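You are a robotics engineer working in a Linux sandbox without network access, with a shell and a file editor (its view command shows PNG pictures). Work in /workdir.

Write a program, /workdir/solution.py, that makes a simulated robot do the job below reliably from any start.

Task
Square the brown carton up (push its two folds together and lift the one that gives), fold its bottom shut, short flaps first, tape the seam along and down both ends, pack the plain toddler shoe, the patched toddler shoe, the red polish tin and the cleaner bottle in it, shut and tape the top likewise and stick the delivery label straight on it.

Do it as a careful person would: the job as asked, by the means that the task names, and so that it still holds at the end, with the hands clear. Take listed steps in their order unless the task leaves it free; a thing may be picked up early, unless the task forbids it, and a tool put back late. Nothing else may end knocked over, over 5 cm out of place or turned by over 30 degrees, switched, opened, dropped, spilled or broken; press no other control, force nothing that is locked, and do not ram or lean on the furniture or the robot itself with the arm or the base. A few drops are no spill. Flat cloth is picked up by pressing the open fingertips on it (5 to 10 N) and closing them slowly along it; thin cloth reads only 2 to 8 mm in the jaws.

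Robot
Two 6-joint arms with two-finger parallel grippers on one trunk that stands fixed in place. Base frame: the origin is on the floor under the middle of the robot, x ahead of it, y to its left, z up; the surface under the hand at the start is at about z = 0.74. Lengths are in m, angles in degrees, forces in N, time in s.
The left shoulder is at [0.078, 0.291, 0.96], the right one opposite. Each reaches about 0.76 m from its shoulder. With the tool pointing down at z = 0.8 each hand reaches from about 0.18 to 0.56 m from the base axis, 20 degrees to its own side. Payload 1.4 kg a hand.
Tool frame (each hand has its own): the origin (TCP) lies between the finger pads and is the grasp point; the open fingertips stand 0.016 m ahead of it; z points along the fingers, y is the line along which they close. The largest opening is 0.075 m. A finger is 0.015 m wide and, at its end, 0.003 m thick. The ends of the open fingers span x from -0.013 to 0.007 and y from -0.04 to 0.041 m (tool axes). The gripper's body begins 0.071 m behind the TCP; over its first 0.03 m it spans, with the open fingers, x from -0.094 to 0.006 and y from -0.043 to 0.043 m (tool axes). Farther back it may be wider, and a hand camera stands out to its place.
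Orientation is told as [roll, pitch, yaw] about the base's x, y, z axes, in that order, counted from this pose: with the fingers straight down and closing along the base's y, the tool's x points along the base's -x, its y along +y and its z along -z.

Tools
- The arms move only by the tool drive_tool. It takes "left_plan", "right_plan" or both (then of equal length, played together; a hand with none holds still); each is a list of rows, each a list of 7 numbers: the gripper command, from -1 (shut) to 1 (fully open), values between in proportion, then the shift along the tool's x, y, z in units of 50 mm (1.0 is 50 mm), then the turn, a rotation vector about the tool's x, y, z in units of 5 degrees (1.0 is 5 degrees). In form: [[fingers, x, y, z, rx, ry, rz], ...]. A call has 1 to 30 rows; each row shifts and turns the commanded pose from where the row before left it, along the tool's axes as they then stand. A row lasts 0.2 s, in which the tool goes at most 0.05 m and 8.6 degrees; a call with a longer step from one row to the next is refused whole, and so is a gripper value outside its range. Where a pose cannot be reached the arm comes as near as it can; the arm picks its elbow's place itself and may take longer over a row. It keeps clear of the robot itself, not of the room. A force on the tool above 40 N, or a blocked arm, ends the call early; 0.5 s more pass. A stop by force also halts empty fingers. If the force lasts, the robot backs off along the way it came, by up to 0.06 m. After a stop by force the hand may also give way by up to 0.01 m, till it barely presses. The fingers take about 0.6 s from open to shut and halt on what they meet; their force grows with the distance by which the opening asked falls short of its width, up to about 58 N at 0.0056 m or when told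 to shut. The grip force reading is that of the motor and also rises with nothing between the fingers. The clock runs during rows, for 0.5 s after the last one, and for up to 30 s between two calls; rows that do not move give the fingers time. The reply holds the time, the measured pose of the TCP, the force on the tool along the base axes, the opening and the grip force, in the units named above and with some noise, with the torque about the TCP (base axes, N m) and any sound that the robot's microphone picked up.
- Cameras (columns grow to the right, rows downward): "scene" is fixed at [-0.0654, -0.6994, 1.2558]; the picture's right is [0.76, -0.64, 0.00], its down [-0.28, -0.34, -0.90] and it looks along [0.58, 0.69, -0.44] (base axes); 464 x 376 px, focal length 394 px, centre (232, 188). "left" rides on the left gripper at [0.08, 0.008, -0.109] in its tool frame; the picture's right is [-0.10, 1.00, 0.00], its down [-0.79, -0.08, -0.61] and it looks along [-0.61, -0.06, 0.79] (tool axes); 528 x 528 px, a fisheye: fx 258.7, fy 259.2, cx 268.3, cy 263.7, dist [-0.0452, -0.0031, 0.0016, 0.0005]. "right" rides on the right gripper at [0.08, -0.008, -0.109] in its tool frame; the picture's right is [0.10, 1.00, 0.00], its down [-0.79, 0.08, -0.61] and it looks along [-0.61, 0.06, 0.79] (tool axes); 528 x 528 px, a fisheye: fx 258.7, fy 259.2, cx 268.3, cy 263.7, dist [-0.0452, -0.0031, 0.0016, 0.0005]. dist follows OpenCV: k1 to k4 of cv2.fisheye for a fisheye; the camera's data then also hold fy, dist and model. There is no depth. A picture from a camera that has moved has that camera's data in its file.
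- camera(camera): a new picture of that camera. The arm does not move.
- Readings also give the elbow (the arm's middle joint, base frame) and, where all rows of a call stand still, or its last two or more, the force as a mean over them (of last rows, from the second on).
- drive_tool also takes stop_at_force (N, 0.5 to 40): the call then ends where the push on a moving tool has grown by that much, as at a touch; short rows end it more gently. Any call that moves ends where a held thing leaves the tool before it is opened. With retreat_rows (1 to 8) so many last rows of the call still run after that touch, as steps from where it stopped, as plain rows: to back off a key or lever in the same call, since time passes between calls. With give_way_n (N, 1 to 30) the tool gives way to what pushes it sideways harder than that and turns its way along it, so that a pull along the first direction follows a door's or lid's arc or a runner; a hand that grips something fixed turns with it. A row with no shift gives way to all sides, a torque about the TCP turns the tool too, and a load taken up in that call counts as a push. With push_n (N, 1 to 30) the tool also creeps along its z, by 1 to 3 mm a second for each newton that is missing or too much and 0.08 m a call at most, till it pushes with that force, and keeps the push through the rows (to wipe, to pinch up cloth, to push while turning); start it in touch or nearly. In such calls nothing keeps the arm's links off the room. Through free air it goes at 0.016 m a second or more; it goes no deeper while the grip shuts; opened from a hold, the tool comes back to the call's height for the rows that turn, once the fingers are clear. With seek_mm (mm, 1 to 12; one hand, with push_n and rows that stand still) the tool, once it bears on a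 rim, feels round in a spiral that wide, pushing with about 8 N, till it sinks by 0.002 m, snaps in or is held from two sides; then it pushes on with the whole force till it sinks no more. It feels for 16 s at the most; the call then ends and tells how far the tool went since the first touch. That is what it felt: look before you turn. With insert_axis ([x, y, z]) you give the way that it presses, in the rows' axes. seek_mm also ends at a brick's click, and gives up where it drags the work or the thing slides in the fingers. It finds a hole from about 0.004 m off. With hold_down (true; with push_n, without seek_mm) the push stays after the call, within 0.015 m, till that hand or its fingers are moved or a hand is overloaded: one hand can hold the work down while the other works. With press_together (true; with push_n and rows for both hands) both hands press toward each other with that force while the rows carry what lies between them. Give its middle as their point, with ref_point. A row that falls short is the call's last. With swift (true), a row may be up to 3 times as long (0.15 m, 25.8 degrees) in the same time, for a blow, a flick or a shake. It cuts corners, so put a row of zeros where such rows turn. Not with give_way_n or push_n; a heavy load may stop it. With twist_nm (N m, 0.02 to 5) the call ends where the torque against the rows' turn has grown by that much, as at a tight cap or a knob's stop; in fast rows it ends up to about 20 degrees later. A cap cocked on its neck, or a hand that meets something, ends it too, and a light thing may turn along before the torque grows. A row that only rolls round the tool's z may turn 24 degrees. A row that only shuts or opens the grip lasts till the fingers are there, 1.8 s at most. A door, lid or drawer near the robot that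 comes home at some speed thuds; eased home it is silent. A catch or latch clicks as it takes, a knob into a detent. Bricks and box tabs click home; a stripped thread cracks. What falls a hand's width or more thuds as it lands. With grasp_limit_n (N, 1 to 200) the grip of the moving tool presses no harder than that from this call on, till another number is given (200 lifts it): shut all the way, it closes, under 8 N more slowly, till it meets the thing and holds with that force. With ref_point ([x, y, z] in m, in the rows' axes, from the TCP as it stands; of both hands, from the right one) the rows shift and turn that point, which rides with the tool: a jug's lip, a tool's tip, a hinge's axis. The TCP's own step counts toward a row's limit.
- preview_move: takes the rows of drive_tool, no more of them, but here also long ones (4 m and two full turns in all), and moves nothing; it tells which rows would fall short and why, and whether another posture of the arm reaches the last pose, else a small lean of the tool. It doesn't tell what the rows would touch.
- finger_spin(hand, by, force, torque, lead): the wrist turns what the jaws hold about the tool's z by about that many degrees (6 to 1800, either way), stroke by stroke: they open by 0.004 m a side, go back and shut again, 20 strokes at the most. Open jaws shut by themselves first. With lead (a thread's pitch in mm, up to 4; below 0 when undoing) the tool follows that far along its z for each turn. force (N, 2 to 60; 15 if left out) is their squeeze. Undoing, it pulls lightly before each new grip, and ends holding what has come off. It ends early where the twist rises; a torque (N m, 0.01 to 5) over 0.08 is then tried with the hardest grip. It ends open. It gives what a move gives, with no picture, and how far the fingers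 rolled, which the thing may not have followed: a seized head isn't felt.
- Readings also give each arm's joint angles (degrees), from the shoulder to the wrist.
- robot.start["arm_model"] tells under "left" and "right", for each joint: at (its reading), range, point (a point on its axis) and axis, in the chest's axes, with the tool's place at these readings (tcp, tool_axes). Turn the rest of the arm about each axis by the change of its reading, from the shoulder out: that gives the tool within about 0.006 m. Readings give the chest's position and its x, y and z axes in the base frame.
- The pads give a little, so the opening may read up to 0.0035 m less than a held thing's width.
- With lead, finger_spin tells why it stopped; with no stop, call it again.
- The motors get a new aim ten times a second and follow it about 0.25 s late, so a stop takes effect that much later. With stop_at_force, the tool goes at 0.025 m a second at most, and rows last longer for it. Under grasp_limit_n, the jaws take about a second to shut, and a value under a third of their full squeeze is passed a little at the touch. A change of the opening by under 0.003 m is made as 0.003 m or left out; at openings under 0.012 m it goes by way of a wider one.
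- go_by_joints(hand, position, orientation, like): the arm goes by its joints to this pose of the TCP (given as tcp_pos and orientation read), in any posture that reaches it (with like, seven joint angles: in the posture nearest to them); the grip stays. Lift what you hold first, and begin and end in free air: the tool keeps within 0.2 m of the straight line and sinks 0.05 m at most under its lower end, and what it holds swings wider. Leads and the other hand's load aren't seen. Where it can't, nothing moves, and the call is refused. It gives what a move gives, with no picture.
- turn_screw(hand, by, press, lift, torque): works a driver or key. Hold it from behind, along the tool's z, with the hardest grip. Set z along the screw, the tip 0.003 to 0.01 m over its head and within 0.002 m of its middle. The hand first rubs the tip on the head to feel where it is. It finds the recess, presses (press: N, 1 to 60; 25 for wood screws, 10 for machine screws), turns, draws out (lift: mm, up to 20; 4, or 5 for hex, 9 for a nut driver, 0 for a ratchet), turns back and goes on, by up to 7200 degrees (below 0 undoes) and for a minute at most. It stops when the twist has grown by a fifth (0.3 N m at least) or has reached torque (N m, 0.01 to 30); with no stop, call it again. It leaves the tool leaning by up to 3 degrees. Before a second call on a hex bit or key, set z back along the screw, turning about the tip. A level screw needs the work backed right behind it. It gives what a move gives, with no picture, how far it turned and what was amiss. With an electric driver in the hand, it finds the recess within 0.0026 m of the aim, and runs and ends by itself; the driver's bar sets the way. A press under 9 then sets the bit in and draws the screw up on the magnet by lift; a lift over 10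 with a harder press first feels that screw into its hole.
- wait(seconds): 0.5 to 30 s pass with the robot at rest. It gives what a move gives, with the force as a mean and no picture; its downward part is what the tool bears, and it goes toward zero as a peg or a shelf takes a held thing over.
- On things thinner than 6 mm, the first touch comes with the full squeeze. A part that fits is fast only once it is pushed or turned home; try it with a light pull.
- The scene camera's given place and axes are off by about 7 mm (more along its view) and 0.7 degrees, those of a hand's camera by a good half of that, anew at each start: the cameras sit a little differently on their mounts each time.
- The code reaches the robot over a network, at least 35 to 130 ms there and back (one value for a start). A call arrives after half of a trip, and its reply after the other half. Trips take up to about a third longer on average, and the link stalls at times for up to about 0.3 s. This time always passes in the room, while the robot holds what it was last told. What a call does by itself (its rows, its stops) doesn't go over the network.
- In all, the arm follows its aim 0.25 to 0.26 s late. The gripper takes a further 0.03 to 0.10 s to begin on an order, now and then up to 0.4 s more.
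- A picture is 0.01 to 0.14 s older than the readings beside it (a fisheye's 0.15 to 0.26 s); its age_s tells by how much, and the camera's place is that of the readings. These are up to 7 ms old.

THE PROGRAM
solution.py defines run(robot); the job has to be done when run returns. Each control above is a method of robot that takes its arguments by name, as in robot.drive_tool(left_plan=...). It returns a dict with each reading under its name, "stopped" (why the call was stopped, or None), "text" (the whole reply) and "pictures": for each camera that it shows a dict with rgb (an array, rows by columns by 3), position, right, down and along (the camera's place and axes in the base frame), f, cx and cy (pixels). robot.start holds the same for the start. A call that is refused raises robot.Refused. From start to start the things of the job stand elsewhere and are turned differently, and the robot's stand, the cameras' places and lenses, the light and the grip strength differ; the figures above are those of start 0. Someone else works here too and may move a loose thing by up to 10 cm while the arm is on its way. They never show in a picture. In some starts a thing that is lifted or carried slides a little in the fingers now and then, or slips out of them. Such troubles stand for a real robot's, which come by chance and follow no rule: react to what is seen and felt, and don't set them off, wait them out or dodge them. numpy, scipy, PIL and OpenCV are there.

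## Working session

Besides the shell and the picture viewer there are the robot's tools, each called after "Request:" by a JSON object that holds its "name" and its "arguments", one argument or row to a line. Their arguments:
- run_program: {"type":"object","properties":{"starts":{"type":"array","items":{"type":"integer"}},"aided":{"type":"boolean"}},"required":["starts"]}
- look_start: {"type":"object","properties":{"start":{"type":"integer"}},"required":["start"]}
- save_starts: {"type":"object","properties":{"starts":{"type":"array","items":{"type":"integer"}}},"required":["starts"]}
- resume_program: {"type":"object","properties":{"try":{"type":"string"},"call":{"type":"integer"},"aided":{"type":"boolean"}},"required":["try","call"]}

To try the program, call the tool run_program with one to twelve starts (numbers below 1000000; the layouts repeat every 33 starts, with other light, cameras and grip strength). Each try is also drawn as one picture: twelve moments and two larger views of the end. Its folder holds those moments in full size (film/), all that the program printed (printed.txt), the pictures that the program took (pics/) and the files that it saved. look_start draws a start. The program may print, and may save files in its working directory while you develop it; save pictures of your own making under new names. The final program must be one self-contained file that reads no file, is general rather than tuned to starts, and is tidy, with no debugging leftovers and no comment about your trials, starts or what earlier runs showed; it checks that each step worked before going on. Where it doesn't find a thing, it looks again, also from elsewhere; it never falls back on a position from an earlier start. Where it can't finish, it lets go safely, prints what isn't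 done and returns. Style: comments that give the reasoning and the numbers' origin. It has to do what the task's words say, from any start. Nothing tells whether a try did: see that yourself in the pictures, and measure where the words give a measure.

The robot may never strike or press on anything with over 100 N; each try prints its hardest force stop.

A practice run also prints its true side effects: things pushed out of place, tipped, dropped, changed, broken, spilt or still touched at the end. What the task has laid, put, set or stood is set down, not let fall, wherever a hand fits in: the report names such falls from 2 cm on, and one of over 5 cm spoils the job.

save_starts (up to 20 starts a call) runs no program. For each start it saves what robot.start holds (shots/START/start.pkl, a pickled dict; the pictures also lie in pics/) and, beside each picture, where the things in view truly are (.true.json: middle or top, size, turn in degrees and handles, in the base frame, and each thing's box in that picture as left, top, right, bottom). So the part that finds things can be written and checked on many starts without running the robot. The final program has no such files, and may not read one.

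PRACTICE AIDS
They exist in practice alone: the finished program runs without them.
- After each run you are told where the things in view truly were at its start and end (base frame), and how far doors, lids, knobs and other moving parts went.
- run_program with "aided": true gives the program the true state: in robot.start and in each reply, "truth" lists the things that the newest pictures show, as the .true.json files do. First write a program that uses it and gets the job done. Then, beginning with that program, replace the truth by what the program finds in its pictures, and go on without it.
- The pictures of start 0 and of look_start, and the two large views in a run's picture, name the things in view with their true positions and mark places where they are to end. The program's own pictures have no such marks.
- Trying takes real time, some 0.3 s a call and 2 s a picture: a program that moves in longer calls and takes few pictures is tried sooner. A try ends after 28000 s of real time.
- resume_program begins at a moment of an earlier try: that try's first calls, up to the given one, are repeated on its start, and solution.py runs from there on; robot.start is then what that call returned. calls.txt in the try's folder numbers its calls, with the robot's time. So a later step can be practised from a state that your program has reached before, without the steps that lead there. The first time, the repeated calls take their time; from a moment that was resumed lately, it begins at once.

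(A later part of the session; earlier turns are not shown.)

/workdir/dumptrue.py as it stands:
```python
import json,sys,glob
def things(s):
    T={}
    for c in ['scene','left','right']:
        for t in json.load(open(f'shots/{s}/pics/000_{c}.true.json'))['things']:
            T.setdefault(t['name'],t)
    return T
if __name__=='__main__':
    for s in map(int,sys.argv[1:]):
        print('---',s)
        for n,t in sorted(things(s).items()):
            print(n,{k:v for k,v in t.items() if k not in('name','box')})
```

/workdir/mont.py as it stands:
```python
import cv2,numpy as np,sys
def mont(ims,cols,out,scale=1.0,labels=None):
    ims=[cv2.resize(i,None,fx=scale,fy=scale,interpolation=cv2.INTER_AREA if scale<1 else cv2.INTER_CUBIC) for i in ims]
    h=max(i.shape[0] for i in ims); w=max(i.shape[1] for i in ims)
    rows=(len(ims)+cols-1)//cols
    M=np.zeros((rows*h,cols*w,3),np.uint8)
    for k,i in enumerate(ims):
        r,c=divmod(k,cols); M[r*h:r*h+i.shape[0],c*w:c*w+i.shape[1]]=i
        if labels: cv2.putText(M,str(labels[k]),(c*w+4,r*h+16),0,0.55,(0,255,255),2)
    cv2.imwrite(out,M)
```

View /workdir/v/m1.png

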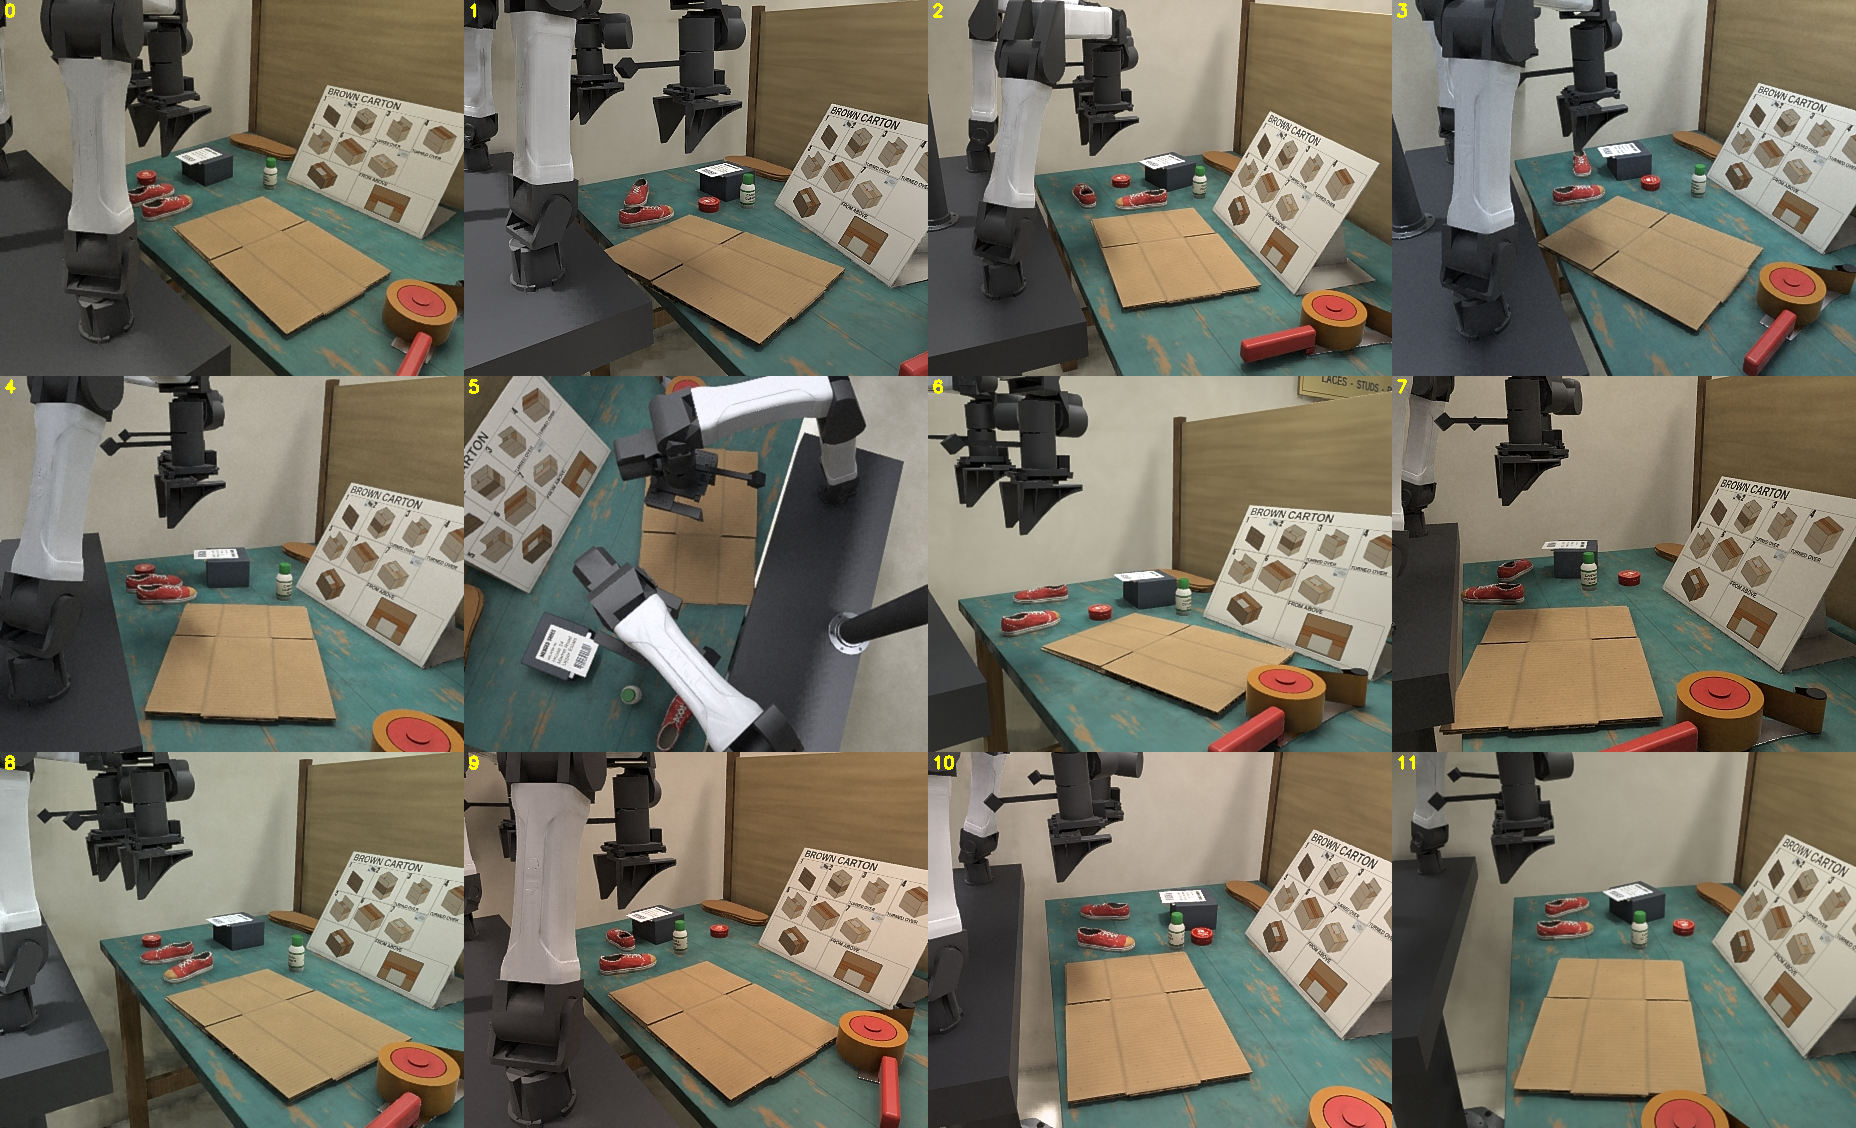

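```bash
cd /workdir; python3 - <<'E'
from dumptrue import *
import pickle,collections
names=collections.Counter()
for s in range(33):
    T=things(s); names.update(T.keys())
    d=pickle.load(open(f'shots/{s}/start.pkl','rb'))
    def f(n):
        t=T.get(n); return '-' if t is None else '%.3f %.3f %4.0f'%(t['centre'][0],t['centre'][1],t.get('yaw',0))
    print(s,'C',f('brown carton'),'| pl',f('plain toddler shoe'),'| pa',f('patched toddler shoe'),'| tin',f('red polish tin'),'| b',f('cleaner bottle'),'| lab',f('delivery label'),'| cam',d['pictures']['scene']['position'].round(2),d['chest position'][2])
print(names)
E
python3 -c "
from mont import *
S=range(12,33)
mont([cv2.imread(f'shots/{s}/pics/000_scene.png') for s in S],6,'v/m1.png',0.7,list(S))
"
```

```text
0 C - | pl 0.385 0.166  -88 | pa 0.385 0.074  -91 | tin 0.431 0.267  167 | b 0.687 0.007   69 | lab 0.565 0.185  -90 | cam [-0.07 -0.7   1.26] 0.96
1 C 0.380 -0.159  -76 | pl 0.426 0.163  142 | pa 0.385 0.024  -91 | tin 0.555 0.003  -89 | b 0.650 -0.037    3 | lab 0.641 0.077  -86 | cam [-0.04 -0.82  1.16] 0.9598
2 C - | pl 0.325 0.277   -1 | pa 0.461 0.176   80 | tin 0.455 0.342  -77 | b 0.639 0.179 -138 | lab 0.572 0.301  -76 | cam [ 0.03 -1.06  1.32] 0.9599
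3 C 0.362 -0.032  -62 | pl 0.400 0.362  168 | pa 0.335 0.174  -91 | tin 0.540 0.156 -107 | b 0.636 0.057   96 | lab 0.498 0.285  -96 | cam [ 0.1  -0.73  1.25] 0.9602
4 C - | pl 0.284 0.267  -91 | pa 0.301 0.184  -95 | tin 0.274 0.373  -22 | b 0.575 0.107   23 | lab 0.451 0.276 -104 | cam [ 0.12 -0.81  1.17] 0.9597
5 C 0.316 -0.095  -75 | pl 0.241 0.279  169 | pa 0.339 0.152  -87 | tin 0.491 0.035  109 | b 0.351 0.262 -148 | lab 0.508 0.217  -92 | cam [0.23 0.22 1.78] 0.96
6 C - | pl 0.451 0.235   72 | pa 0.362 0.033  -75 | tin 0.523 0.020  -91 | b 0.708 -0.068   15 | lab 0.665 0.073 -100 | cam [ 0.06 -0.92  1.09] 0.96
7 C 0.341 -0.132 -103 | pl 0.297 0.270  -32 | pa 0.231 0.091   64 | tin 0.563 0.111  117 | b 0.456 0.102 -172 | lab 0.430 0.252 -107 | cam [ 0.2  -0.92  1.11] 0.9599
8 C - | pl 0.439 0.116   84 | pa 0.449 -0.005  106 | tin 0.440 0.250  178 | b 0.695 -0.108   86 | lab 0.642 0.147  -90 | cam [ 0.08 -0.91  1.16] 0.96
9 C 0.437 -0.041  -88 | pl 0.451 0.336   -3 | pa 0.395 0.170 -102 | tin 0.725 0.220  131 | b 0.557 0.181   89 | lab 0.543 0.321  -83 | cam [-0.01 -0.68  1.19] 0.9603
10 C 0.383 -0.115  -93 | pl 0.375 0.256   65 | pa 0.353 0.080 -116 | tin 0.590 0.047 -175 | b 0.519 0.032   79 | lab 0.575 0.168  -99 | cam [ 0.24 -0.85  1.24] 0.9601
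11 C - | pl 0.418 0.232  -57 | pa 0.401 0.076  -87 | tin 0.701 0.036    1 | b 0.570 -0.019   56 | lab 0.579 0.157  -68 | cam [ 0.33 -0.96  1.25] 0.9601
12 C 0.363 -0.176  -96 | pl 0.249 0.170  179 | pa 0.303 0.008   94 | tin 0.496 -0.017   92 | b 0.345 0.098  117 | lab 0.482 0.123  -68 | cam [ 0.32 -0.97  1.14] 0.9601
13 C 0.405 -0.210  -74 | pl 0.334 0.185   31 | pa 0.286 0.026   81 | tin 0.417 -0.013  -92 | b 0.495 0.037 -173 | lab 0.499 0.145  -74 | cam [-0.06 -0.85  1.27] 0.9598
14 C 0.411 -0.047  -93 | pl 0.328 0.309    6 | pa 0.359 0.129  -91 | tin 0.421 0.292 -143 | b 0.501 0.388  163 | lab 0.555 0.225  -54 | cam [ 0.23 -0.81  1.1 ] 0.96
15 C - | pl 0.526 0.193   -6 | pa 0.422 0.175    5 | tin 0.700 0.027  -61 | b 0.732 0.125   83 | lab 0.647 0.243  -81 | cam [ 0.07 -1.19  1.36] 0.9599
16 C 0.455 -0.099  -66 | pl 0.379 0.256   72 | pa 0.411 0.117  -85 | tin 0.599 0.118 -111 | b 0.713 0.003 -142 | lab 0.517 0.256  -90 | cam [-0.04 -0.76  1.08] 0.9602
17 C 0.428 -0.100  -59 | pl 0.483 0.300  -30 | pa 0.363 0.107  -89 | tin 0.621 0.015   60 | b 0.491 0.125  101 | lab 0.664 0.192  -66 | cam [ 0.08 -0.79  1.23] 0.96
18 C - | pl 0.353 0.265  -72 | pa 0.306 0.121  101 | tin 0.634 -0.025  -35 | b 0.467 0.374 -106 | lab 0.528 0.200  -84 | cam [-0.01 -0.72  1.27] 0.9599
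19 C 0.379 -0.086 -111 | pl 0.267 0.332   79 | pa 0.261 0.137   74 | tin 0.422 0.126  -95 | b 0.611 0.121 -178 | lab 0.408 0.260  -75 | cam [ 0.2  -0.86  1.18] 0.9601
20 C - | pl 0.344 0.202  176 | pa 0.370 0.062  -80 | tin 0.525 0.018  -90 | b 0.641 -0.007 -172 | lab 0.565 0.135  -90 | cam [ 0.13 -0.91  1.13] 0.9599
21 C 0.485 -0.061  -77 | pl 0.532 0.259  151 | pa 0.430 0.127  -94 | tin 0.561 0.135  -93 | b 0.704 0.004   91 | lab 0.696 0.203  -66 | cam [-0.04 -1.06  1.44] 0.9601
22 C - | pl 0.293 0.207  -66 | pa 0.386 0.037  -93 | tin 0.594 0.015    3 | b 0.518 0.252  129 | lab 0.570 0.137  -91 | cam [-0.2  -0.74  1.11] 0.9599
23 C - | pl 0.360 0.184 -121 | pa 0.335 0.024  -91 | tin 0.501 0.014  118 | b 0.586 -0.053  -37 | lab 0.515 0.135  -90 | cam [-0.12 -0.77  1.2 ] 0.96
24 C 0.363 -0.149  -90 | pl 0.257 0.205  -22 | pa 0.367 0.192   11 | tin 0.448 0.038   34 | b 0.606 0.052  -81 | lab 0.515 0.185  -90 | cam [ 0.09 -0.85  1.27] 0.96
25 C 0.353 -0.082  -95 | pl 0.324 0.304 -122 | pa 0.328 0.138  -92 | tin 0.461 0.143  175 | b 0.540 0.049   71 | lab 0.471 0.285  -88 | cam [ 0.09 -0.88  1.2 ] 0.9599
26 C - | pl 0.453 0.263  113 | pa 0.448 0.147 -105 | tin 0.589 0.124  -74 | b 0.707 0.147   70 | lab 0.603 0.283 -105 | cam [ 0.04 -0.73  1.13] 0.96
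27 C - | pl 0.423 0.311   -2 | pa 0.461 0.158   94 | tin 0.656 0.138  145 | b 0.710 0.018   -1 | lab 0.560 0.287  -57 | cam [-0.01 -0.8   1.13] 0.9601
28 C - | pl 0.364 0.226 -142 | pa 0.350 0.074   74 | tin 0.509 0.031   54 | b 0.616 0.000  -15 | lab 0.565 0.185  -90 | cam [-0.03 -0.74  1.24] 0.9601
29 C 0.483 -0.136  -74 | pl 0.384 0.288   82 | pa 0.370 0.109  -95 | tin 0.512 0.077  -62 | b 0.688 0.015 -162 | lab 0.557 0.272  -96 | cam [ 0.23 -0.88  1.22] 0.96
30 C 0.490 -0.038  -74 | pl 0.471 0.313 -102 | pa 0.467 0.160  -98 | tin 0.675 0.086 -117 | b 0.561 0.399 -156 | lab 0.614 0.290  -85 | cam [-0.06 -1.02  1.38] 0.9601
31 C 0.311 -0.137  -71 | pl 0.294 0.234   50 | pa 0.328 0.074  -92 | tin 0.499 -0.016  160 | b 0.596 0.079  -68 | lab 0.458 0.184  -94 | cam [ 0.23 -0.88  1.24] 0.9599
32 C - | pl 0.311 0.214  -81 | pa 0.344 0.099  -91 | tin 0.515 0.060 -110 | b 0.615 0.015  -71 | lab 0.524 0.230  -57 | cam [ 0.01 -0.86  1.08] 0.9601
Counter({'plain toddler shoe': 33, 'brown carton inside': 33, 'patched toddler shoe': 33, 'red polish tin': 33, 'cleaner bottle': 33, 'delivery label': 33, 'brown carton left bottom flap': 33, 'brown carton front bottom flap': 33, 'brown carton left wall': 33, 'brown carton back bottom flap': 33, 'brown carton back wall': 33, 'brown carton left top flap': 33, 'brown carton right bottom flap': 30, 'brown carton front top flap': 30, 'brown carton right wall': 26, 'label feeder': 19, 'brown carton': 18, 'brown carton back top flap': 5})
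```

View /workdir/v/m1.png

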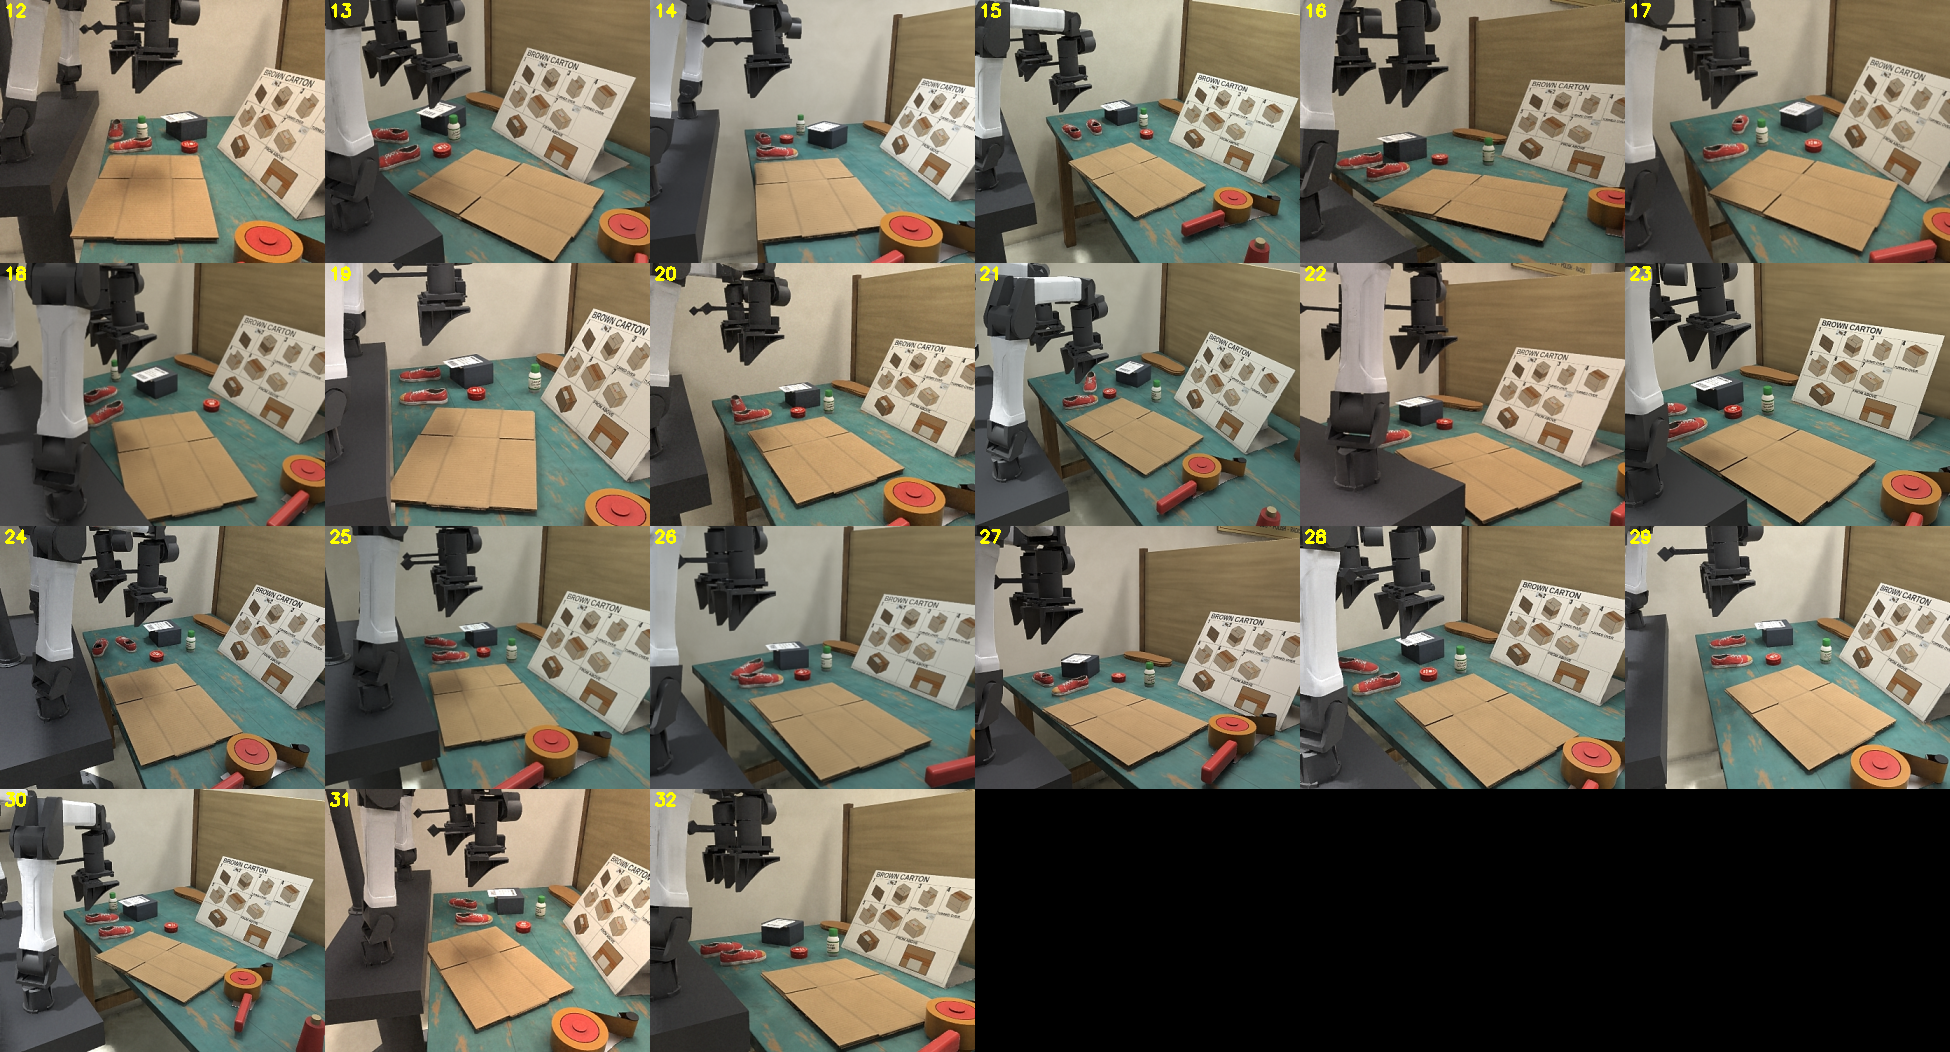

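```bash
cd /workdir; mkdir -p src
python3 - <<'E'
import pickle,numpy as np
from scipy.spatial.transform import Rotation as Rot
np.set_printoptions(precision=4,suppress=True,linewidth=150)
def rot(a,deg): return Rot.from_rotvec(np.array(a)/np.linalg.norm(a)*np.radians(deg)).as_matrix()
for s in [0,1,5]:
  d=pickle.load(open(f'shots/{s}/start.pkl','rb'))
  for h in ['left','right']:
    m=d['arm_model'][h]
    # home model at q = [0,0,0,90,0,90,0]
    q0=np.array([0,0,0,90,0,90,0.])
    R=np.eye(3);t=np.zeros(3)
    print(s,h)
    for i in range(7):
        a=np.array(m['axis'][i]);p=np.array(m['point'][i])
        if not a.any(): continue
        print('  ',i,R@p+t,R@a)
        Ri=rot(a,q0[i]-m['at'][i]); ti=p-Ri@p
        t=R@ti+t;R=R@Ri
    print('  tcp',R@m['tcp']+t, (R@np.array(m['tool_axes']).T).T.ravel())
E
```

```text
0 left
   0 [ 0.06    0.3    -0.0409] [ 0.  0. -1.]
   1 [0.08   0.2999 0.    ] [0. 1. 0.]
   3 [0.08   0.2999 0.264 ] [ 0.  1. -0.]
   4 [0.325 0.3   0.324] [ 0.  1. -0.]
   5 [0.3989 0.3    0.3635] [-0.0001  0.      1.    ]
   6 [0.4343 0.3    0.3241] [-1.      0.0001 -0.0001]
  tcp [0.5653 0.3    0.2801] [ 0.0001  0.0001 -1.      0.0001  1.      0.0001  1.     -0.0001  0.0001]
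0 right
   0 [ 0.06   -0.3    -0.0409] [0. 0. 1.]
   1 [ 0.08 -0.3   0.  ] [-0.  1.  0.]
   3 [ 0.0801 -0.3     0.264 ] [-0.  1.  0.]
   4 [ 0.325  -0.2999  0.3241] [-0.  1.  0.]
   5 [ 0.3991 -0.3     0.3635] [ 0.0001  0.     -1.    ]
   6 [ 0.4343 -0.3     0.3241] [1.     0.0001 0.0001]
  tcp [ 0.5653 -0.3     0.28  ] [ 0.0001 -0.0001 -1.     -0.0001  1.     -0.0001  1.      0.0001  0.0001]
1 left
   0 [ 0.06    0.3    -0.0409] [ 0.  0. -1.]
   1 [ 0.08  0.3  -0.  ] [-0.  1.  0.]
   3 [0.08  0.3   0.264] [-0.  1. -0.]
   4 [0.325 0.3   0.324] [-0.  1. -0.]
   5 [0.399  0.3    0.3635] [-0.0001 -0.      1.    ]
   6 [0.4343 0.3    0.3239] [-1. -0.  0.]
  tcp [0.5653 0.3    0.28  ] [-0.      0.0001 -1.     -0.      1.      0.0001  1.      0.     -0.    ]
1 right
   0 [ 0.06   -0.3    -0.0409] [0. 0. 1.]
   1 [ 0.08 -0.3   0.  ] [0. 1. 0.]
   3 [ 0.08   -0.2999  0.264 ] [0. 1. 0.]
   4 [ 0.325 -0.3    0.324] [0. 1. 0.]
   5 [ 0.399  -0.3001  0.3635] [-0.  0. -1.]
   6 [ 0.4343 -0.3     0.3239] [1. 0. 0.]
  tcp [ 0.5653 -0.3     0.2799] [ 0. -0. -1.  0.  1. -0.  1.  0.  0.]
5 left
   0 [ 0.06    0.3    -0.0409] [ 0.  0. -1.]
   1 [0.08 0.3  0.  ] [0.0001 1.0001 0.    ]
   3 [0.08   0.2999 0.264 ] [ 0.0001  1.0001 -0.    ]
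   4 [0.325  0.3    0.3239] [ 0.0001  1.0001 -0.    ]
   5 [0.399  0.3    0.3634] [ 0.0001 -0.      1.    ]
   6 [0.4343 0.3    0.3238] [-1.      0.      0.0001]
  tcp [0.5653 0.3    0.2799] [-0.0001 -0.     -1.      0.      1.     -0.0001  1.     -0.     -0.0001]
5 right
   0 [ 0.06   -0.3    -0.0409] [0. 0. 1.]
   1 [ 0.08 -0.3   0.  ] [0.0001 1.     0.    ]
   3 [ 0.08   -0.2999  0.264 ] [0.0001 1.     0.    ]
   4 [ 0.325  -0.3     0.3239] [0.0001 1.     0.    ]
   5 [ 0.399  -0.3     0.3634] [-0.0002  0.     -1.    ]
   6 [ 0.4343 -0.3     0.3239] [ 1.     -0.0001 -0.0002]
  tcp [ 0.5653 -0.3001  0.2799] [-0.0002 -0.     -1.      0.0001  1.     -0.      1.     -0.0001 -0.0002]
```

```bash
cd /workdir; cat > src/kin.py <<'E'
import math
import numpy as np
import cv2
from scipy import ndimage, optimize
from scipy.spatial.transform import Rotation

UP = np.array([0.0, 0.0, 1.0])
TABLE_Z = 0.74
HANDS = ("left", "right")
SIDE = {"left": 1.0, "right": -1.0}
FINGERS_DOWN = np.diag([-1.0, 1.0, -1.0])  # the tool's axes at orientation [0, 0, 0]


def vec(*a):
    return np.array(a, float)


def unit(v):
    return np.asarray(v, float) / np.linalg.norm(v)


def rot(axis, deg):
    return Rotation.from_rotvec(unit(axis) * math.radians(deg)).as_matrix()


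def rot_z(deg):
    return rot(UP, deg)


def wrap(deg):
    return (deg + 180.0) % 360.0 - 180.0


def heading(v):
    return math.degrees(math.atan2(v[1], v[0]))


def turn_between(r0, r1):
    """Rotation vector in degrees, in r0's axes, that takes r0 to r1."""
    return np.degrees(Rotation.from_matrix(r0.T @ r1).as_rotvec())


def from_rpy(rpy):
    return Rotation.from_euler("xyz", rpy, degrees=True).as_matrix() @ FINGERS_DOWN


def to_rpy(r):
    return Rotation.from_matrix(r @ FINGERS_DOWN).as_euler("xyz", degrees=True)


def tool_axes(z, x):
    """Tool axes with the fingers along z and the camera's side (tool x) as near to x as may be."""
    z = unit(z)
    x = unit(np.asarray(x, float) - np.dot(x, z) * z)
    return np.column_stack([x, np.cross(z, x), z])


# Link lengths and joint ranges, read off robot.start["arm_model"].
SHOULDER_Z, SHOULDER_R, UPPER_ARM = 0.96, 0.02, 0.264
FOREARM = (0.245, 0.06)
WRIST_LINK, HAND_LENGTH, TCP_OFFSET = 0.074, 0.1663, 0.044
JOINT_LO = vec(-148, -88, 2, -88, 2, -118)
JOINT_HI = vec(173, 118, 175, 88, 178, 118)


def arm_base(hand):
    return vec(0.06, 0.3 * SIDE[hand], SHOULDER_Z)


def arm_frames(hand, q):
    """Points along the arm (shoulder, elbow, wrist pitch, wrist, TCP) and the tool's axes."""
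    s, y = SIDE[hand], vec(0, 1, 0)
    r = rot_z(-s * q[0])
    shoulder = arm_base(hand) + r @ vec(SHOULDER_R, 0, 0)
    r = r @ rot(y, q[1])
    elbow = shoulder + r @ vec(0, 0, UPPER_ARM)
    r = r @ rot(y, q[2] - 90)
    pitch = elbow + r @ vec(FOREARM[0], 0, FOREARM[1])
    r = r @ rot(y, q[3])
    wrist = pitch + r @ vec(WRIST_LINK, 0, 0)
    r = r @ rot_z(s * (q[4] - 90)) @ rot(vec(1, 0, 0), -s * q[5])
    tcp = wrist + r @ vec(HAND_LENGTH, 0, -TCP_OFFSET)
    return [shoulder, elbow, pitch, wrist, tcp], r @ np.array([[0, 0, 1.0], [0, 1, 0], [-1, 0, 0]])


def joints_for(hand, p, r):
    """Joint angles for a tool pose (elbow up, reaching forward), or None beyond the arm's length."""
    s = SIDE[hand]
    w = p - HAND_LENGTH * r[:, 2] - TCP_OFFSET * r[:, 0] - arm_base(hand)
    yaw = math.atan2(w[1], w[0])
    c, n = math.cos(yaw), math.sin(yaw)
    local = np.array([[c, n, 0], [-n, c, 0], [0, 0, 1.0]]) @ r
    z = local[:, 2]
    pitch = math.atan2(-z[2], z[0])
    if pitch < -math.pi / 2:
        pitch += 2 * math.pi
    swing = math.asin(max(-1.0, min(1.0, z[1])))
    out = math.hypot(w[0], w[1]) - SHOULDER_R - WRIST_LINK * math.cos(pitch)
    high = w[2] + WRIST_LINK * math.sin(pitch)
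    span, fore = math.hypot(out, high), math.hypot(*FOREARM)
    bend = (span ** 2 - UPPER_ARM ** 2 - fore ** 2) / (2 * UPPER_ARM * fore)
    if abs(bend) >= 1:
        return None
    bend = math.acos(bend)
    q2 = math.atan2(out, high) - math.atan2(fore * math.sin(bend), UPPER_ARM + fore * math.cos(bend))
    q3 = bend + math.atan2(FOREARM[1], FOREARM[0])
    q4 = pitch - q2 - q3 + math.pi / 2
    below = vec(-math.sin(pitch), 0, -math.cos(pitch))
    roll = math.atan2(np.dot(np.cross(below, local[:, 0]), z), np.dot(below, local[:, 0]))
    return np.degrees([-s * yaw, q2, q3, q4, math.pi / 2 + s * swing, -s * roll])


def joint_margin(hand, p, r):
    """Degrees left to the nearest joint stop at a tool pose; below 0 where it is out of reach."""
    q = joints_for(hand, p, r)
    if q is None:
        return -90.0
    # The elbow is straight at 14 degrees, which is a stop of its own.
    return float(min(np.min(q - JOINT_LO), np.min(JOINT_HI - q), (q[2] - 20) / 2))
E
python3 - <<'E'
import sys;sys.path.insert(0,'src')
from kin import *
import pickle
np.set_printoptions(precision=4,suppress=True,linewidth=150)
for s in [0,1]:
  d=pickle.load(open(f'shots/{s}/start.pkl','rb'))
  for h in HANDS:
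    q=np.delete(d['arm_model'][h]['at'],2)
    P,R=arm_frames(h,q); print(P[-1],d[h+'_tcp_pos'],to_rpy(R),d[h+'_orientation'],joints_for(h,P[-1],R)-q)
rng=np.random.default_rng(0)
for i in range(5):
    q=rng.uniform([-60,0,30,-80,10,-110],[60,80,140,80,170,110])
    for h in HANDS:
        P,R=arm_frames(h,q); print(joints_for(h,P[-1],R)-q)
E
cat > src/probe1.py <<'E'
np.set_printoptions(precision=4,suppress=True,linewidth=170)
class B:
    def __init__(s,robot):
        s.robot=robot; s.r=robot.start
        s.cmd={h:(np.array(s.r[h+'_tcp_pos']),from_rpy(s.r[h+'_orientation'])) for h in HANDS}
        s.g={h:1.0 for h in HANDS}
    def go(s,h,p,R,g=None,v=0.03,**kw):
        p0,R0=s.cmd[h]; p=np.array(p,float)
        if g is not None: s.g[h]=g
        tv=turn_between(R0,R); n=int(max(np.linalg.norm(p-p0)/v,np.linalg.norm(tv)/7,0))+1
        rows=[];Rc=R0
        for i in range(n):
            rows.append([s.g[h],*(Rc.T@(p-p0)/n/0.05),*(tv/n/5)])
            Rc=Rc@Rotation.from_rotvec(np.radians(tv/n)).as_matrix()
        for i in range(0,n,30):
            s.r=s.robot.drive_tool(**{h+'_plan':rows[i:i+30]},**kw)
        s.cmd[h]=(p,R); s.show(h)
    def show(s,h):
        p,R=s.cmd[h]
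        print(h,'t',s.r['clock'],'cmd',p,'err',(np.array(s.r[h+'_tcp_pos'])-p)*1000,turn_between(R,from_rpy(s.r[h+'_orientation'])),'F',s.r[h+'_ft_force'],s.r['stopped'],list(s.r['pictures']), 'margin %.0f'%joint_margin(h,p,R))
def run(robot):
    b=B(robot)
    print([m for m in dir(robot) if not m.startswith('_')])
    D=FINGERS_DOWN
    b.go('right',[0.33,-0.3,0.98],D); print(b.r['text'])
    for i in range(3): b.go('right',[0.33,-0.3,0.98],D)
    for i in range(5): b.go('right',[0.33+0.002*i,-0.3,0.98],D)
    b.go('right',[0.45,-0.55,0.95],D); r=robot.camera(camera='right'); print(r['text'])
    b.go('right',[0.52,-0.55,0.86],D); robot.camera(camera='right')
    b.go('right',[0.40,-0.55,0.86],D); robot.camera(camera='right')
    b.go('right',[0.45,-0.3,0.95],D)
    b.go('right',[0.62,-0.25,1.0],rot([0,1,0],-50)@D); robot.camera(camera='right')
    b.go('right',[0.66,-0.2,0.97],rot([0,1,0],-45)@D); robot.camera(camera='right')
    b.go('right',[0.66,-0.3,0.97],rot([0,1,0],-45)@D); robot.camera(camera='right')
    b.go('right',[0.62,-0.28,0.9],rot([0,1,0],-45)@D); robot.camera(camera='right')
    b.go('right',[0.35,-0.3,0.98],D)
    b.go('left',[0.50,0.19,0.88],rot([0,1,0],-20)@D); robot.camera(camera='left'); robot.camera(camera='scene')
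    b.go('left',[0.3,0.3,1.0],D)
    b.go('right',[0.35,-0.42,0.9],D); robot.camera(camera='scene')
    b.go('right',[0.35,-0.42,0.9],rot_z(90)@D,g=-1); robot.camera(camera='scene')
    b.go('right',[0.35,-0.42,0.9],rot_z(-40)@D,g=-1); robot.camera(camera='scene');robot.camera(camera='right')
E
cat src/kin.py src/probe1.py > solution.py
```

```text
[0.2945 0.16   1.0035] [0.2946, 0.1601, 1.0033] [ 0.1653 -0.2058 -0.2501] [0.2, -0.2, -0.3] [ 0. -0. -0.  0.  0.  0.]
[ 0.2605 -0.0848  1.0038] [0.2604, -0.0848, 1.0038] [ 0.1176 -0.2559  0.2395] [0.1, -0.3, 0.2] [ 0.  0. -0.  0.  0. -0.]
[0.2566 0.0959 1.0027] [0.2566, 0.096, 1.0027] [ 0.0063 -0.2407 -0.2898] [0.0, -0.2, -0.3] [ 0.  0.  0. -0.  0.  0.]
[ 0.3198 -0.231   1.0027] [0.3198, -0.2309, 1.0028] [ 0.3264 -0.0411  0.3102] [0.3, 0.0, 0.3] [ 0.  0. -0.  0.  0.  0.]
[ -0.   0.  -0. 360.  -0.   0.]
[ -0.   0.  -0. 360.  -0.   0.]
[-0.  0. -0. -0.  0.  0.]
[-0.  0. -0. -0.  0.  0.]
[ 0. -0.  0. -0.  0.  0.]
[ 0. -0.  0. -0.  0.  0.]
[-0. -0.  0.  0.  0.  0.]
[-0. -0.  0.  0.  0.  0.]
[-0. -0.  0.  0.  0. -0.]
[-0. -0.  0.  0.  0. -0.]
```

Request:
{"name": "run_program", "arguments": {
  "starts": [0],
  "aided": true
}}

```text
start 0: the program ran to its end; ended at 40 s after 36 calls; force stops 0; side effects: none; picture: runs/004_start0/film.png
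truly, at the start (base frame, m): plain toddler shoe middle [0.385, 0.166, 0.761], turned -88.0 degrees; brown carton inside top [0.426, -0.129, 0.828], turned -95.0 degrees; patched toddler shoe middle [0.385, 0.074, 0.761], turned -91.0 degrees; red polish tin middle [0.431, 0.267, 0.752], turned 167.0 degrees; cleaner bottle middle [0.687, 0.007, 0.784], turned 69.0 degrees; delivery label middle [0.565, 0.185, 0.815], turned -90.0 degrees; brown carton left bottom flap middle [0.384, -0.089, 0.749], turned to 0.0 degrees (shut 90.0, open 0.0); brown carton front bottom flap middle [0.377, -0.124, 0.742], turned to 0.0 degrees (shut 90.0, open 0.0); brown carton left wall middle [0.479, -0.098, 0.749], turned to 2.0 degrees (shut 90.0, open 0.0); brown carton back bottom flap middle [0.361, -0.293, 0.752], turned to 0.0 degrees (shut 90.0, open 0.0); brown carton right bottom flap middle [0.362, -0.328, 0.745], turned to -0.0 degrees (shut 90.0, open 0.0); label feeder middle [0.591, 0.185, 0.777], turned -90.0 degrees; brown carton back wall middle [0.459, -0.302, 0.752], turned to 178.0 degrees (shut 90.0, open 0.0); brown carton left top flap middle [0.573, -0.107, 0.749], turned to 0.0 degrees (shut 90.0, open 0.0); brown carton right wall middle [0.456, -0.337, 0.745], turned to 2.0 degrees (shut 90.0, open 0.0); brown carton front top flap middle [0.574, -0.142, 0.742], turned to 0.0 degrees (shut 90.0, open 0.0)
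truly, at the end (base frame, m): brown carton middle [0.475, -0.133, 0.742], turned -95.0 degrees; plain toddler shoe middle [0.385, 0.166, 0.761], turned -88.0 degrees; brown carton inside top [0.426, -0.129, 0.828], turned -95.0 degrees; patched toddler shoe middle [0.385, 0.074, 0.761], turned -91.0 degrees; red polish tin middle [0.431, 0.267, 0.752], turned 167.0 degrees; cleaner bottle middle [0.687, 0.007, 0.784], turned 69.0 degrees; delivery label middle [0.565, 0.185, 0.815], turned -90.0 degrees; brown carton right bottom flap middle [0.362, -0.328, 0.745], turned to -0.0 degrees (shut 90.0, open 0.0); brown carton back bottom flap middle [0.361, -0.293, 0.752], turned to 0.0 degrees (shut 90.0, open 0.0); brown carton right wall middle [0.456, -0.337, 0.745], turned to 2.0 degrees (shut 90.0, open 0.0); brown carton back wall middle [0.459, -0.302, 0.752], turned to 178.0 degrees (shut 90.0, open 0.0); red tape gun middle [0.469, -0.541, 0.769], turned 10.0 degrees; brown carton right top flap middle [0.551, -0.346, 0.745], turned to -0.0 degrees (shut 90.0, open 0.0); brown carton back top flap middle [0.558, -0.312, 0.752], turned to 0.0 degrees (shut 90.0, open 0.0); brown carton front bottom flap middle [0.377, -0.124, 0.742], turned to 0.0 degrees (shut 90.0, open 0.0); brown carton left bottom flap middle [0.384, -0.089, 0.749], turned to 0.0 degrees (shut 90.0, open 0.0)
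truly, parts that move: brown carton left bottom flap turns from 90 (shut) to 0 (open) degrees: 0 at the start, 0 to 0 on the way, 0 at the end; brown carton front bottom flap turns from 90 (shut) to 0 (open) degrees: 0 at the start, 0 to 0 on the way, 0 at the end; brown carton left wall turns from 90 (shut) to 0 (open) degrees: 2 at the start, 2 to 2 on the way, 2 at the end; brown carton back bottom flap turns from 90 (shut) to 0 (open) degrees: 0 at the start, 0 to 0 on the way, 0 at the end; brown carton right bottom flap turns from 90 (shut) to 0 (open) degrees: -0 at the start, -0 to -0 on the way, -0 at the end; brown carton back wall turns from 90 (shut) to 0 (open) degrees: 178 at the start, 178 to 178 on the way, 178 at the end; brown carton left top flap turns from 90 (shut) to 0 (open) degrees: 0 at the start, 0 to 0 on the way, 0 at the end; brown carton right wall turns from 90 (shut) to 0 (open) degrees: 2 at the start, 2 to 2 on the way, 2 at the end
02  0.2     0.1   ] F [-2.0, -0.5, -0.7] None [] margin 12
right t 4.5 cmd [ 0.33 -0.3   0.98] err [-0.7  0.9 -1.1] [-0.0002  0.2     0.1   ] F [-1.5, 0.4, 0.1] None [] margin 12
right t 5.2 cmd [ 0.33 -0.3   0.98] err [-0.7  0.9 -1.1] [-0.0002  0.2     0.1   ] F [-1.5, -1.1, -0.2] None [] margin 12
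right t 6.0 cmd [ 0.332 -0.3    0.98 ] err [-1.1  0.7 -1.1] [-0.0002  0.2     0.1   ] F [-4.1, 0.1, -1.3] None [] margin 12
right t 6.8 cmd [ 0.334 -0.3    0.98 ] err [-0.9  0.4 -0.7] [0.  0.  0.1] F [-3.7, -0.7, -1.3] None [] margin 12
right t 7.5 cmd [ 0.336 -0.3    0.98 ] err [-0.4  0.3 -1.1] [0.  0.  0.1] F [-3.5, 0.6, -1.6] None [] margin 12
right t 8.3 cmd [ 0.338 -0.3    0.98 ] err [-0.4  0.5 -1.2] [ 0.0001 -0.1     0.1   ] F [-3.4, 0.5, -1.7] None [] margin 12
right t 10.7 cmd [ 0.45 -0.55  0.95] err [-21.1  50.2   6.2] [ 0.7029 -1.0982  0.3067] F [-4.4, 2.7, -0.3] None [] margin -90
taken
right t 12.1 cmd [ 0.52 -0.55  0.86] err [-20.4  42.7  20.3] [ 1.984  -4.3065 -0.3247] F [-6.4, 3.1, -1.6] None [] margin -90
right t 13.7 cmd [ 0.4  -0.55  0.86] err [-35.4  49.5  18.5] [ 0.4007 -0.3993  0.2014] F [5.0, -1.7, -0.2] None [] margin 22
right t 16.4 cmd [ 0.45 -0.3   0.95] err [-38.6  52.2  18.9] [-0.1018 -0.6997 -0.3006] F [-5.3, -1.9, -2.3] None [] margin 7
right t 18.5 cmd [ 0.62 -0.25  1.  ] err [-40.8  52.7  19.4] [ 0.1469  0.0997 -0.129 ] F [6.4, 0.6, 2.7] None [] margin 26
right t 19.9 cmd [ 0.66 -0.2   0.97] err [-35.6  53.2  20.6] [-0.156  -0.8006 -0.3497] F [-9.0, -3.1, -3.3] None [] margin 12
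right t 21.4 cmd [ 0.66 -0.3   0.97] err [-38.5  50.2  17.3] [ 0.3     0.1    -0.0003] F [6.4, 0.7, 2.4] None [] margin 16
right t 22.6 cmd [ 0.62 -0.28  0.9 ] err [-39.9  51.7  17.7] [ 0.0055  0.0978 -0.4958] F [5.9, 1.5, 0.6] None [] margin 31
right t 25.2 cmd [ 0.35 -0.3   0.98] err [-38.   50.   16.7] [ 0.2994 -0.7003 -0.0982] F [4.5, 0.0, 2.7] None [] margin 11
left t 27.6 cmd [0.5  0.19 0.88] err [-0.9  0.3  2.6] [ 0.3642  0.2984 -0.3775] F [-4.6, 1.8, 0.1] None [] margin 31
left t 30.2 cmd [0.3 0.3 1. ] err [ 2.9  1.9 -0.1] [-0.2     0.0005 -0.3   ] F [-3.5, -0.6, -2.2] None [] margin 8
right t 31.7 cmd [ 0.35 -0.42  0.9 ] err [-38.6  49.8  18.8] [ 0.4006 -0.6996  0.1024] F [-0.1, 0.9, 1.5] None [] margin 27
right t 35.0 cmd [ 0.35 -0.42  0.9 ] err [-36.   51.3  18.1] [0.2996 0.1013 0.4997] F [3.3, 0.3, 1.0] None [] margin 13
right t 39.4 cmd [ 0.35 -0.42  0.9 ] err [-36.5  51.3  17.8] [-0.1014 -0.3996 -0.4003] F [3.2, -0.1, 0.0] None [] margin 27
```

```bash
cd /workdir; ls runs/004_start0 runs/004_start0/*/; head -30 runs/004_start0/printed.txt; head -20 runs/004_start0/calls.txt
```

```text
runs/004_start0:
calls.txt
film
film.png
pics
printed.txt
solution.py

runs/004_start0/film/:
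00_0s.png
01_5s.png
02_11s.png
03_16s.png
04_21s.png
05_28s.png
06_28s.png
07_28s.png
08_32s.png
09_35s.png
10_39s.png
11_40s.png

runs/004_start0/pics/:
000_left.json
000_left.png
000_right.json
000_right.png
000_scene.json
000_scene.png
013_right.json
013_right.png
015_right.json
015_right.png
017_right.json
017_right.png
021_right.json
021_right.png
023_right.json
023_right.png
026_right.json
026_right.png
028_right.json
028_right.png
032_left.json
032_left.png
033_scene.json
033_scene.png
036_scene.json
036_scene.png
038_scene.json
038_scene.png
040_scene.json
040_scene.png
041_right.json
041_right.png
['Refused', 'start']
right t 2.2 cmd [ 0.33 -0.3   0.98] err [-0.9  0.5 -1.2] [-0.0003  0.3     0.1   ] F [-3.7, 0.8, -1.4] None [] margin 12
clock: 2.2
left_tcp_pos: [0.2946, 0.1601, 1.0033]
left_orientation: [0.2, -0.2, -0.3]
left_ft_force: [-0.9, 0.4, -0.2]
left_ft_torque: [-0.01, -0.03, -0.01]
left_opening: 0.0751
left_grasp_force: 0.0
left_joint angles: [26.8, 8.7, 0.0, 89.8, 81.4, 90.2, 26.6]
left_elbow: [0.114, 0.2729, 1.2209]
right_tcp_pos: [0.3291, -0.2995, 0.9788]
right_orientation: [0.0, 0.3, -0.1]
right_ft_force: [-3.7, 0.8, -1.4]
right_ft_torque: [-0.02, 0.05, -0.02]
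right_opening: 0.0751
right_grasp_force: 0.0
right_joint angles: [0.1, 9.2, 0.0, 95.0, 76.1, 90.0, 0.2]
right_elbow: [0.122, -0.3, 1.2213]
right joints allow a turn about the tool's z of: [120.0, -120.0]
chest position: [-0.0001, 0.0, 0.96]
chest axes: [[1.0, 0.0, 0.0], [0.0, 1.0, 0.0], [0.0, 0.0, 1.0]]
right t 2.9 cmd [ 0.33 -0.3   0.98] err [-0.8  0.9 -1.2] [-0.0002  0.2     0.1   ] F [-2.2, -0.3, -0.4] None [] margin 12
right t 3.7 cmd [ 0.33 -0.3   0.98] err [-0.7  0.9 -1.1] [-0.0002  0.2     0.1   ] F [-2.0, -0.5, -0.7] None [] margin 12
right t 4.5 cmd [ 0.33 -0.3   0.98] err [-0.7  0.9 -1.1] [-0.0002  0.2     0.1   ] F [-1.5, 0.4, 0.1] None [] margin 12
right t 5.2 cmd [ 0.33 -0.3   0.98] err [-0.7  0.9 -1.1] [-0.0002  0.2     0.1   ] F [-1.5, -1.1, -0.2] None [] margin 12
right t 6.0 cmd [ 0.332 -0.3    0.98 ] err [-1.1  0.7 -1.1] [-0.0002  0.2     0.1   ] F [-4.1, 0.1, -1.3] None [] margin 12
right t 6.8 cmd [ 0.334 -0.3    0.98 ] err [-0.9  0.4 -0.7] [0.  0.  0.1] F [-3.7, -0.7, -1.3] None [] margin 12
right t 7.5 cmd [ 0.336 -0.3    0.98 ] err [-0.4  0.3 -1.1] [0.  0.  0.1] F [-3.5, 0.6, -1.6] None [] margin 12
right t 8.3 cmd [ 0.338 -0.3    0.98 ] err [-0.4  0.5 -1.2] [ 0.0001 -0.1     0.1   ] F [-3.4, 0.5, -1.7] None [] margin 12
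1 2.2 s drive_tool
2 2.9 s drive_tool
3 3.7 s drive_tool
4 4.5 s drive_tool
5 5.2 s drive_tool
6 6.0 s drive_tool
7 6.8 s drive_tool
8 7.5 s drive_tool
9 8.3 s drive_tool
10 10.7 s drive_tool
11 10.7 s camera
12 12.1 s drive_tool
13 12.2 s camera
14 13.7 s drive_tool
15 13.8 s camera
16 16.4 s drive_tool
17 18.5 s drive_tool
18 18.6 s camera
19 19.9 s drive_tool
20 20.0 s camera
```

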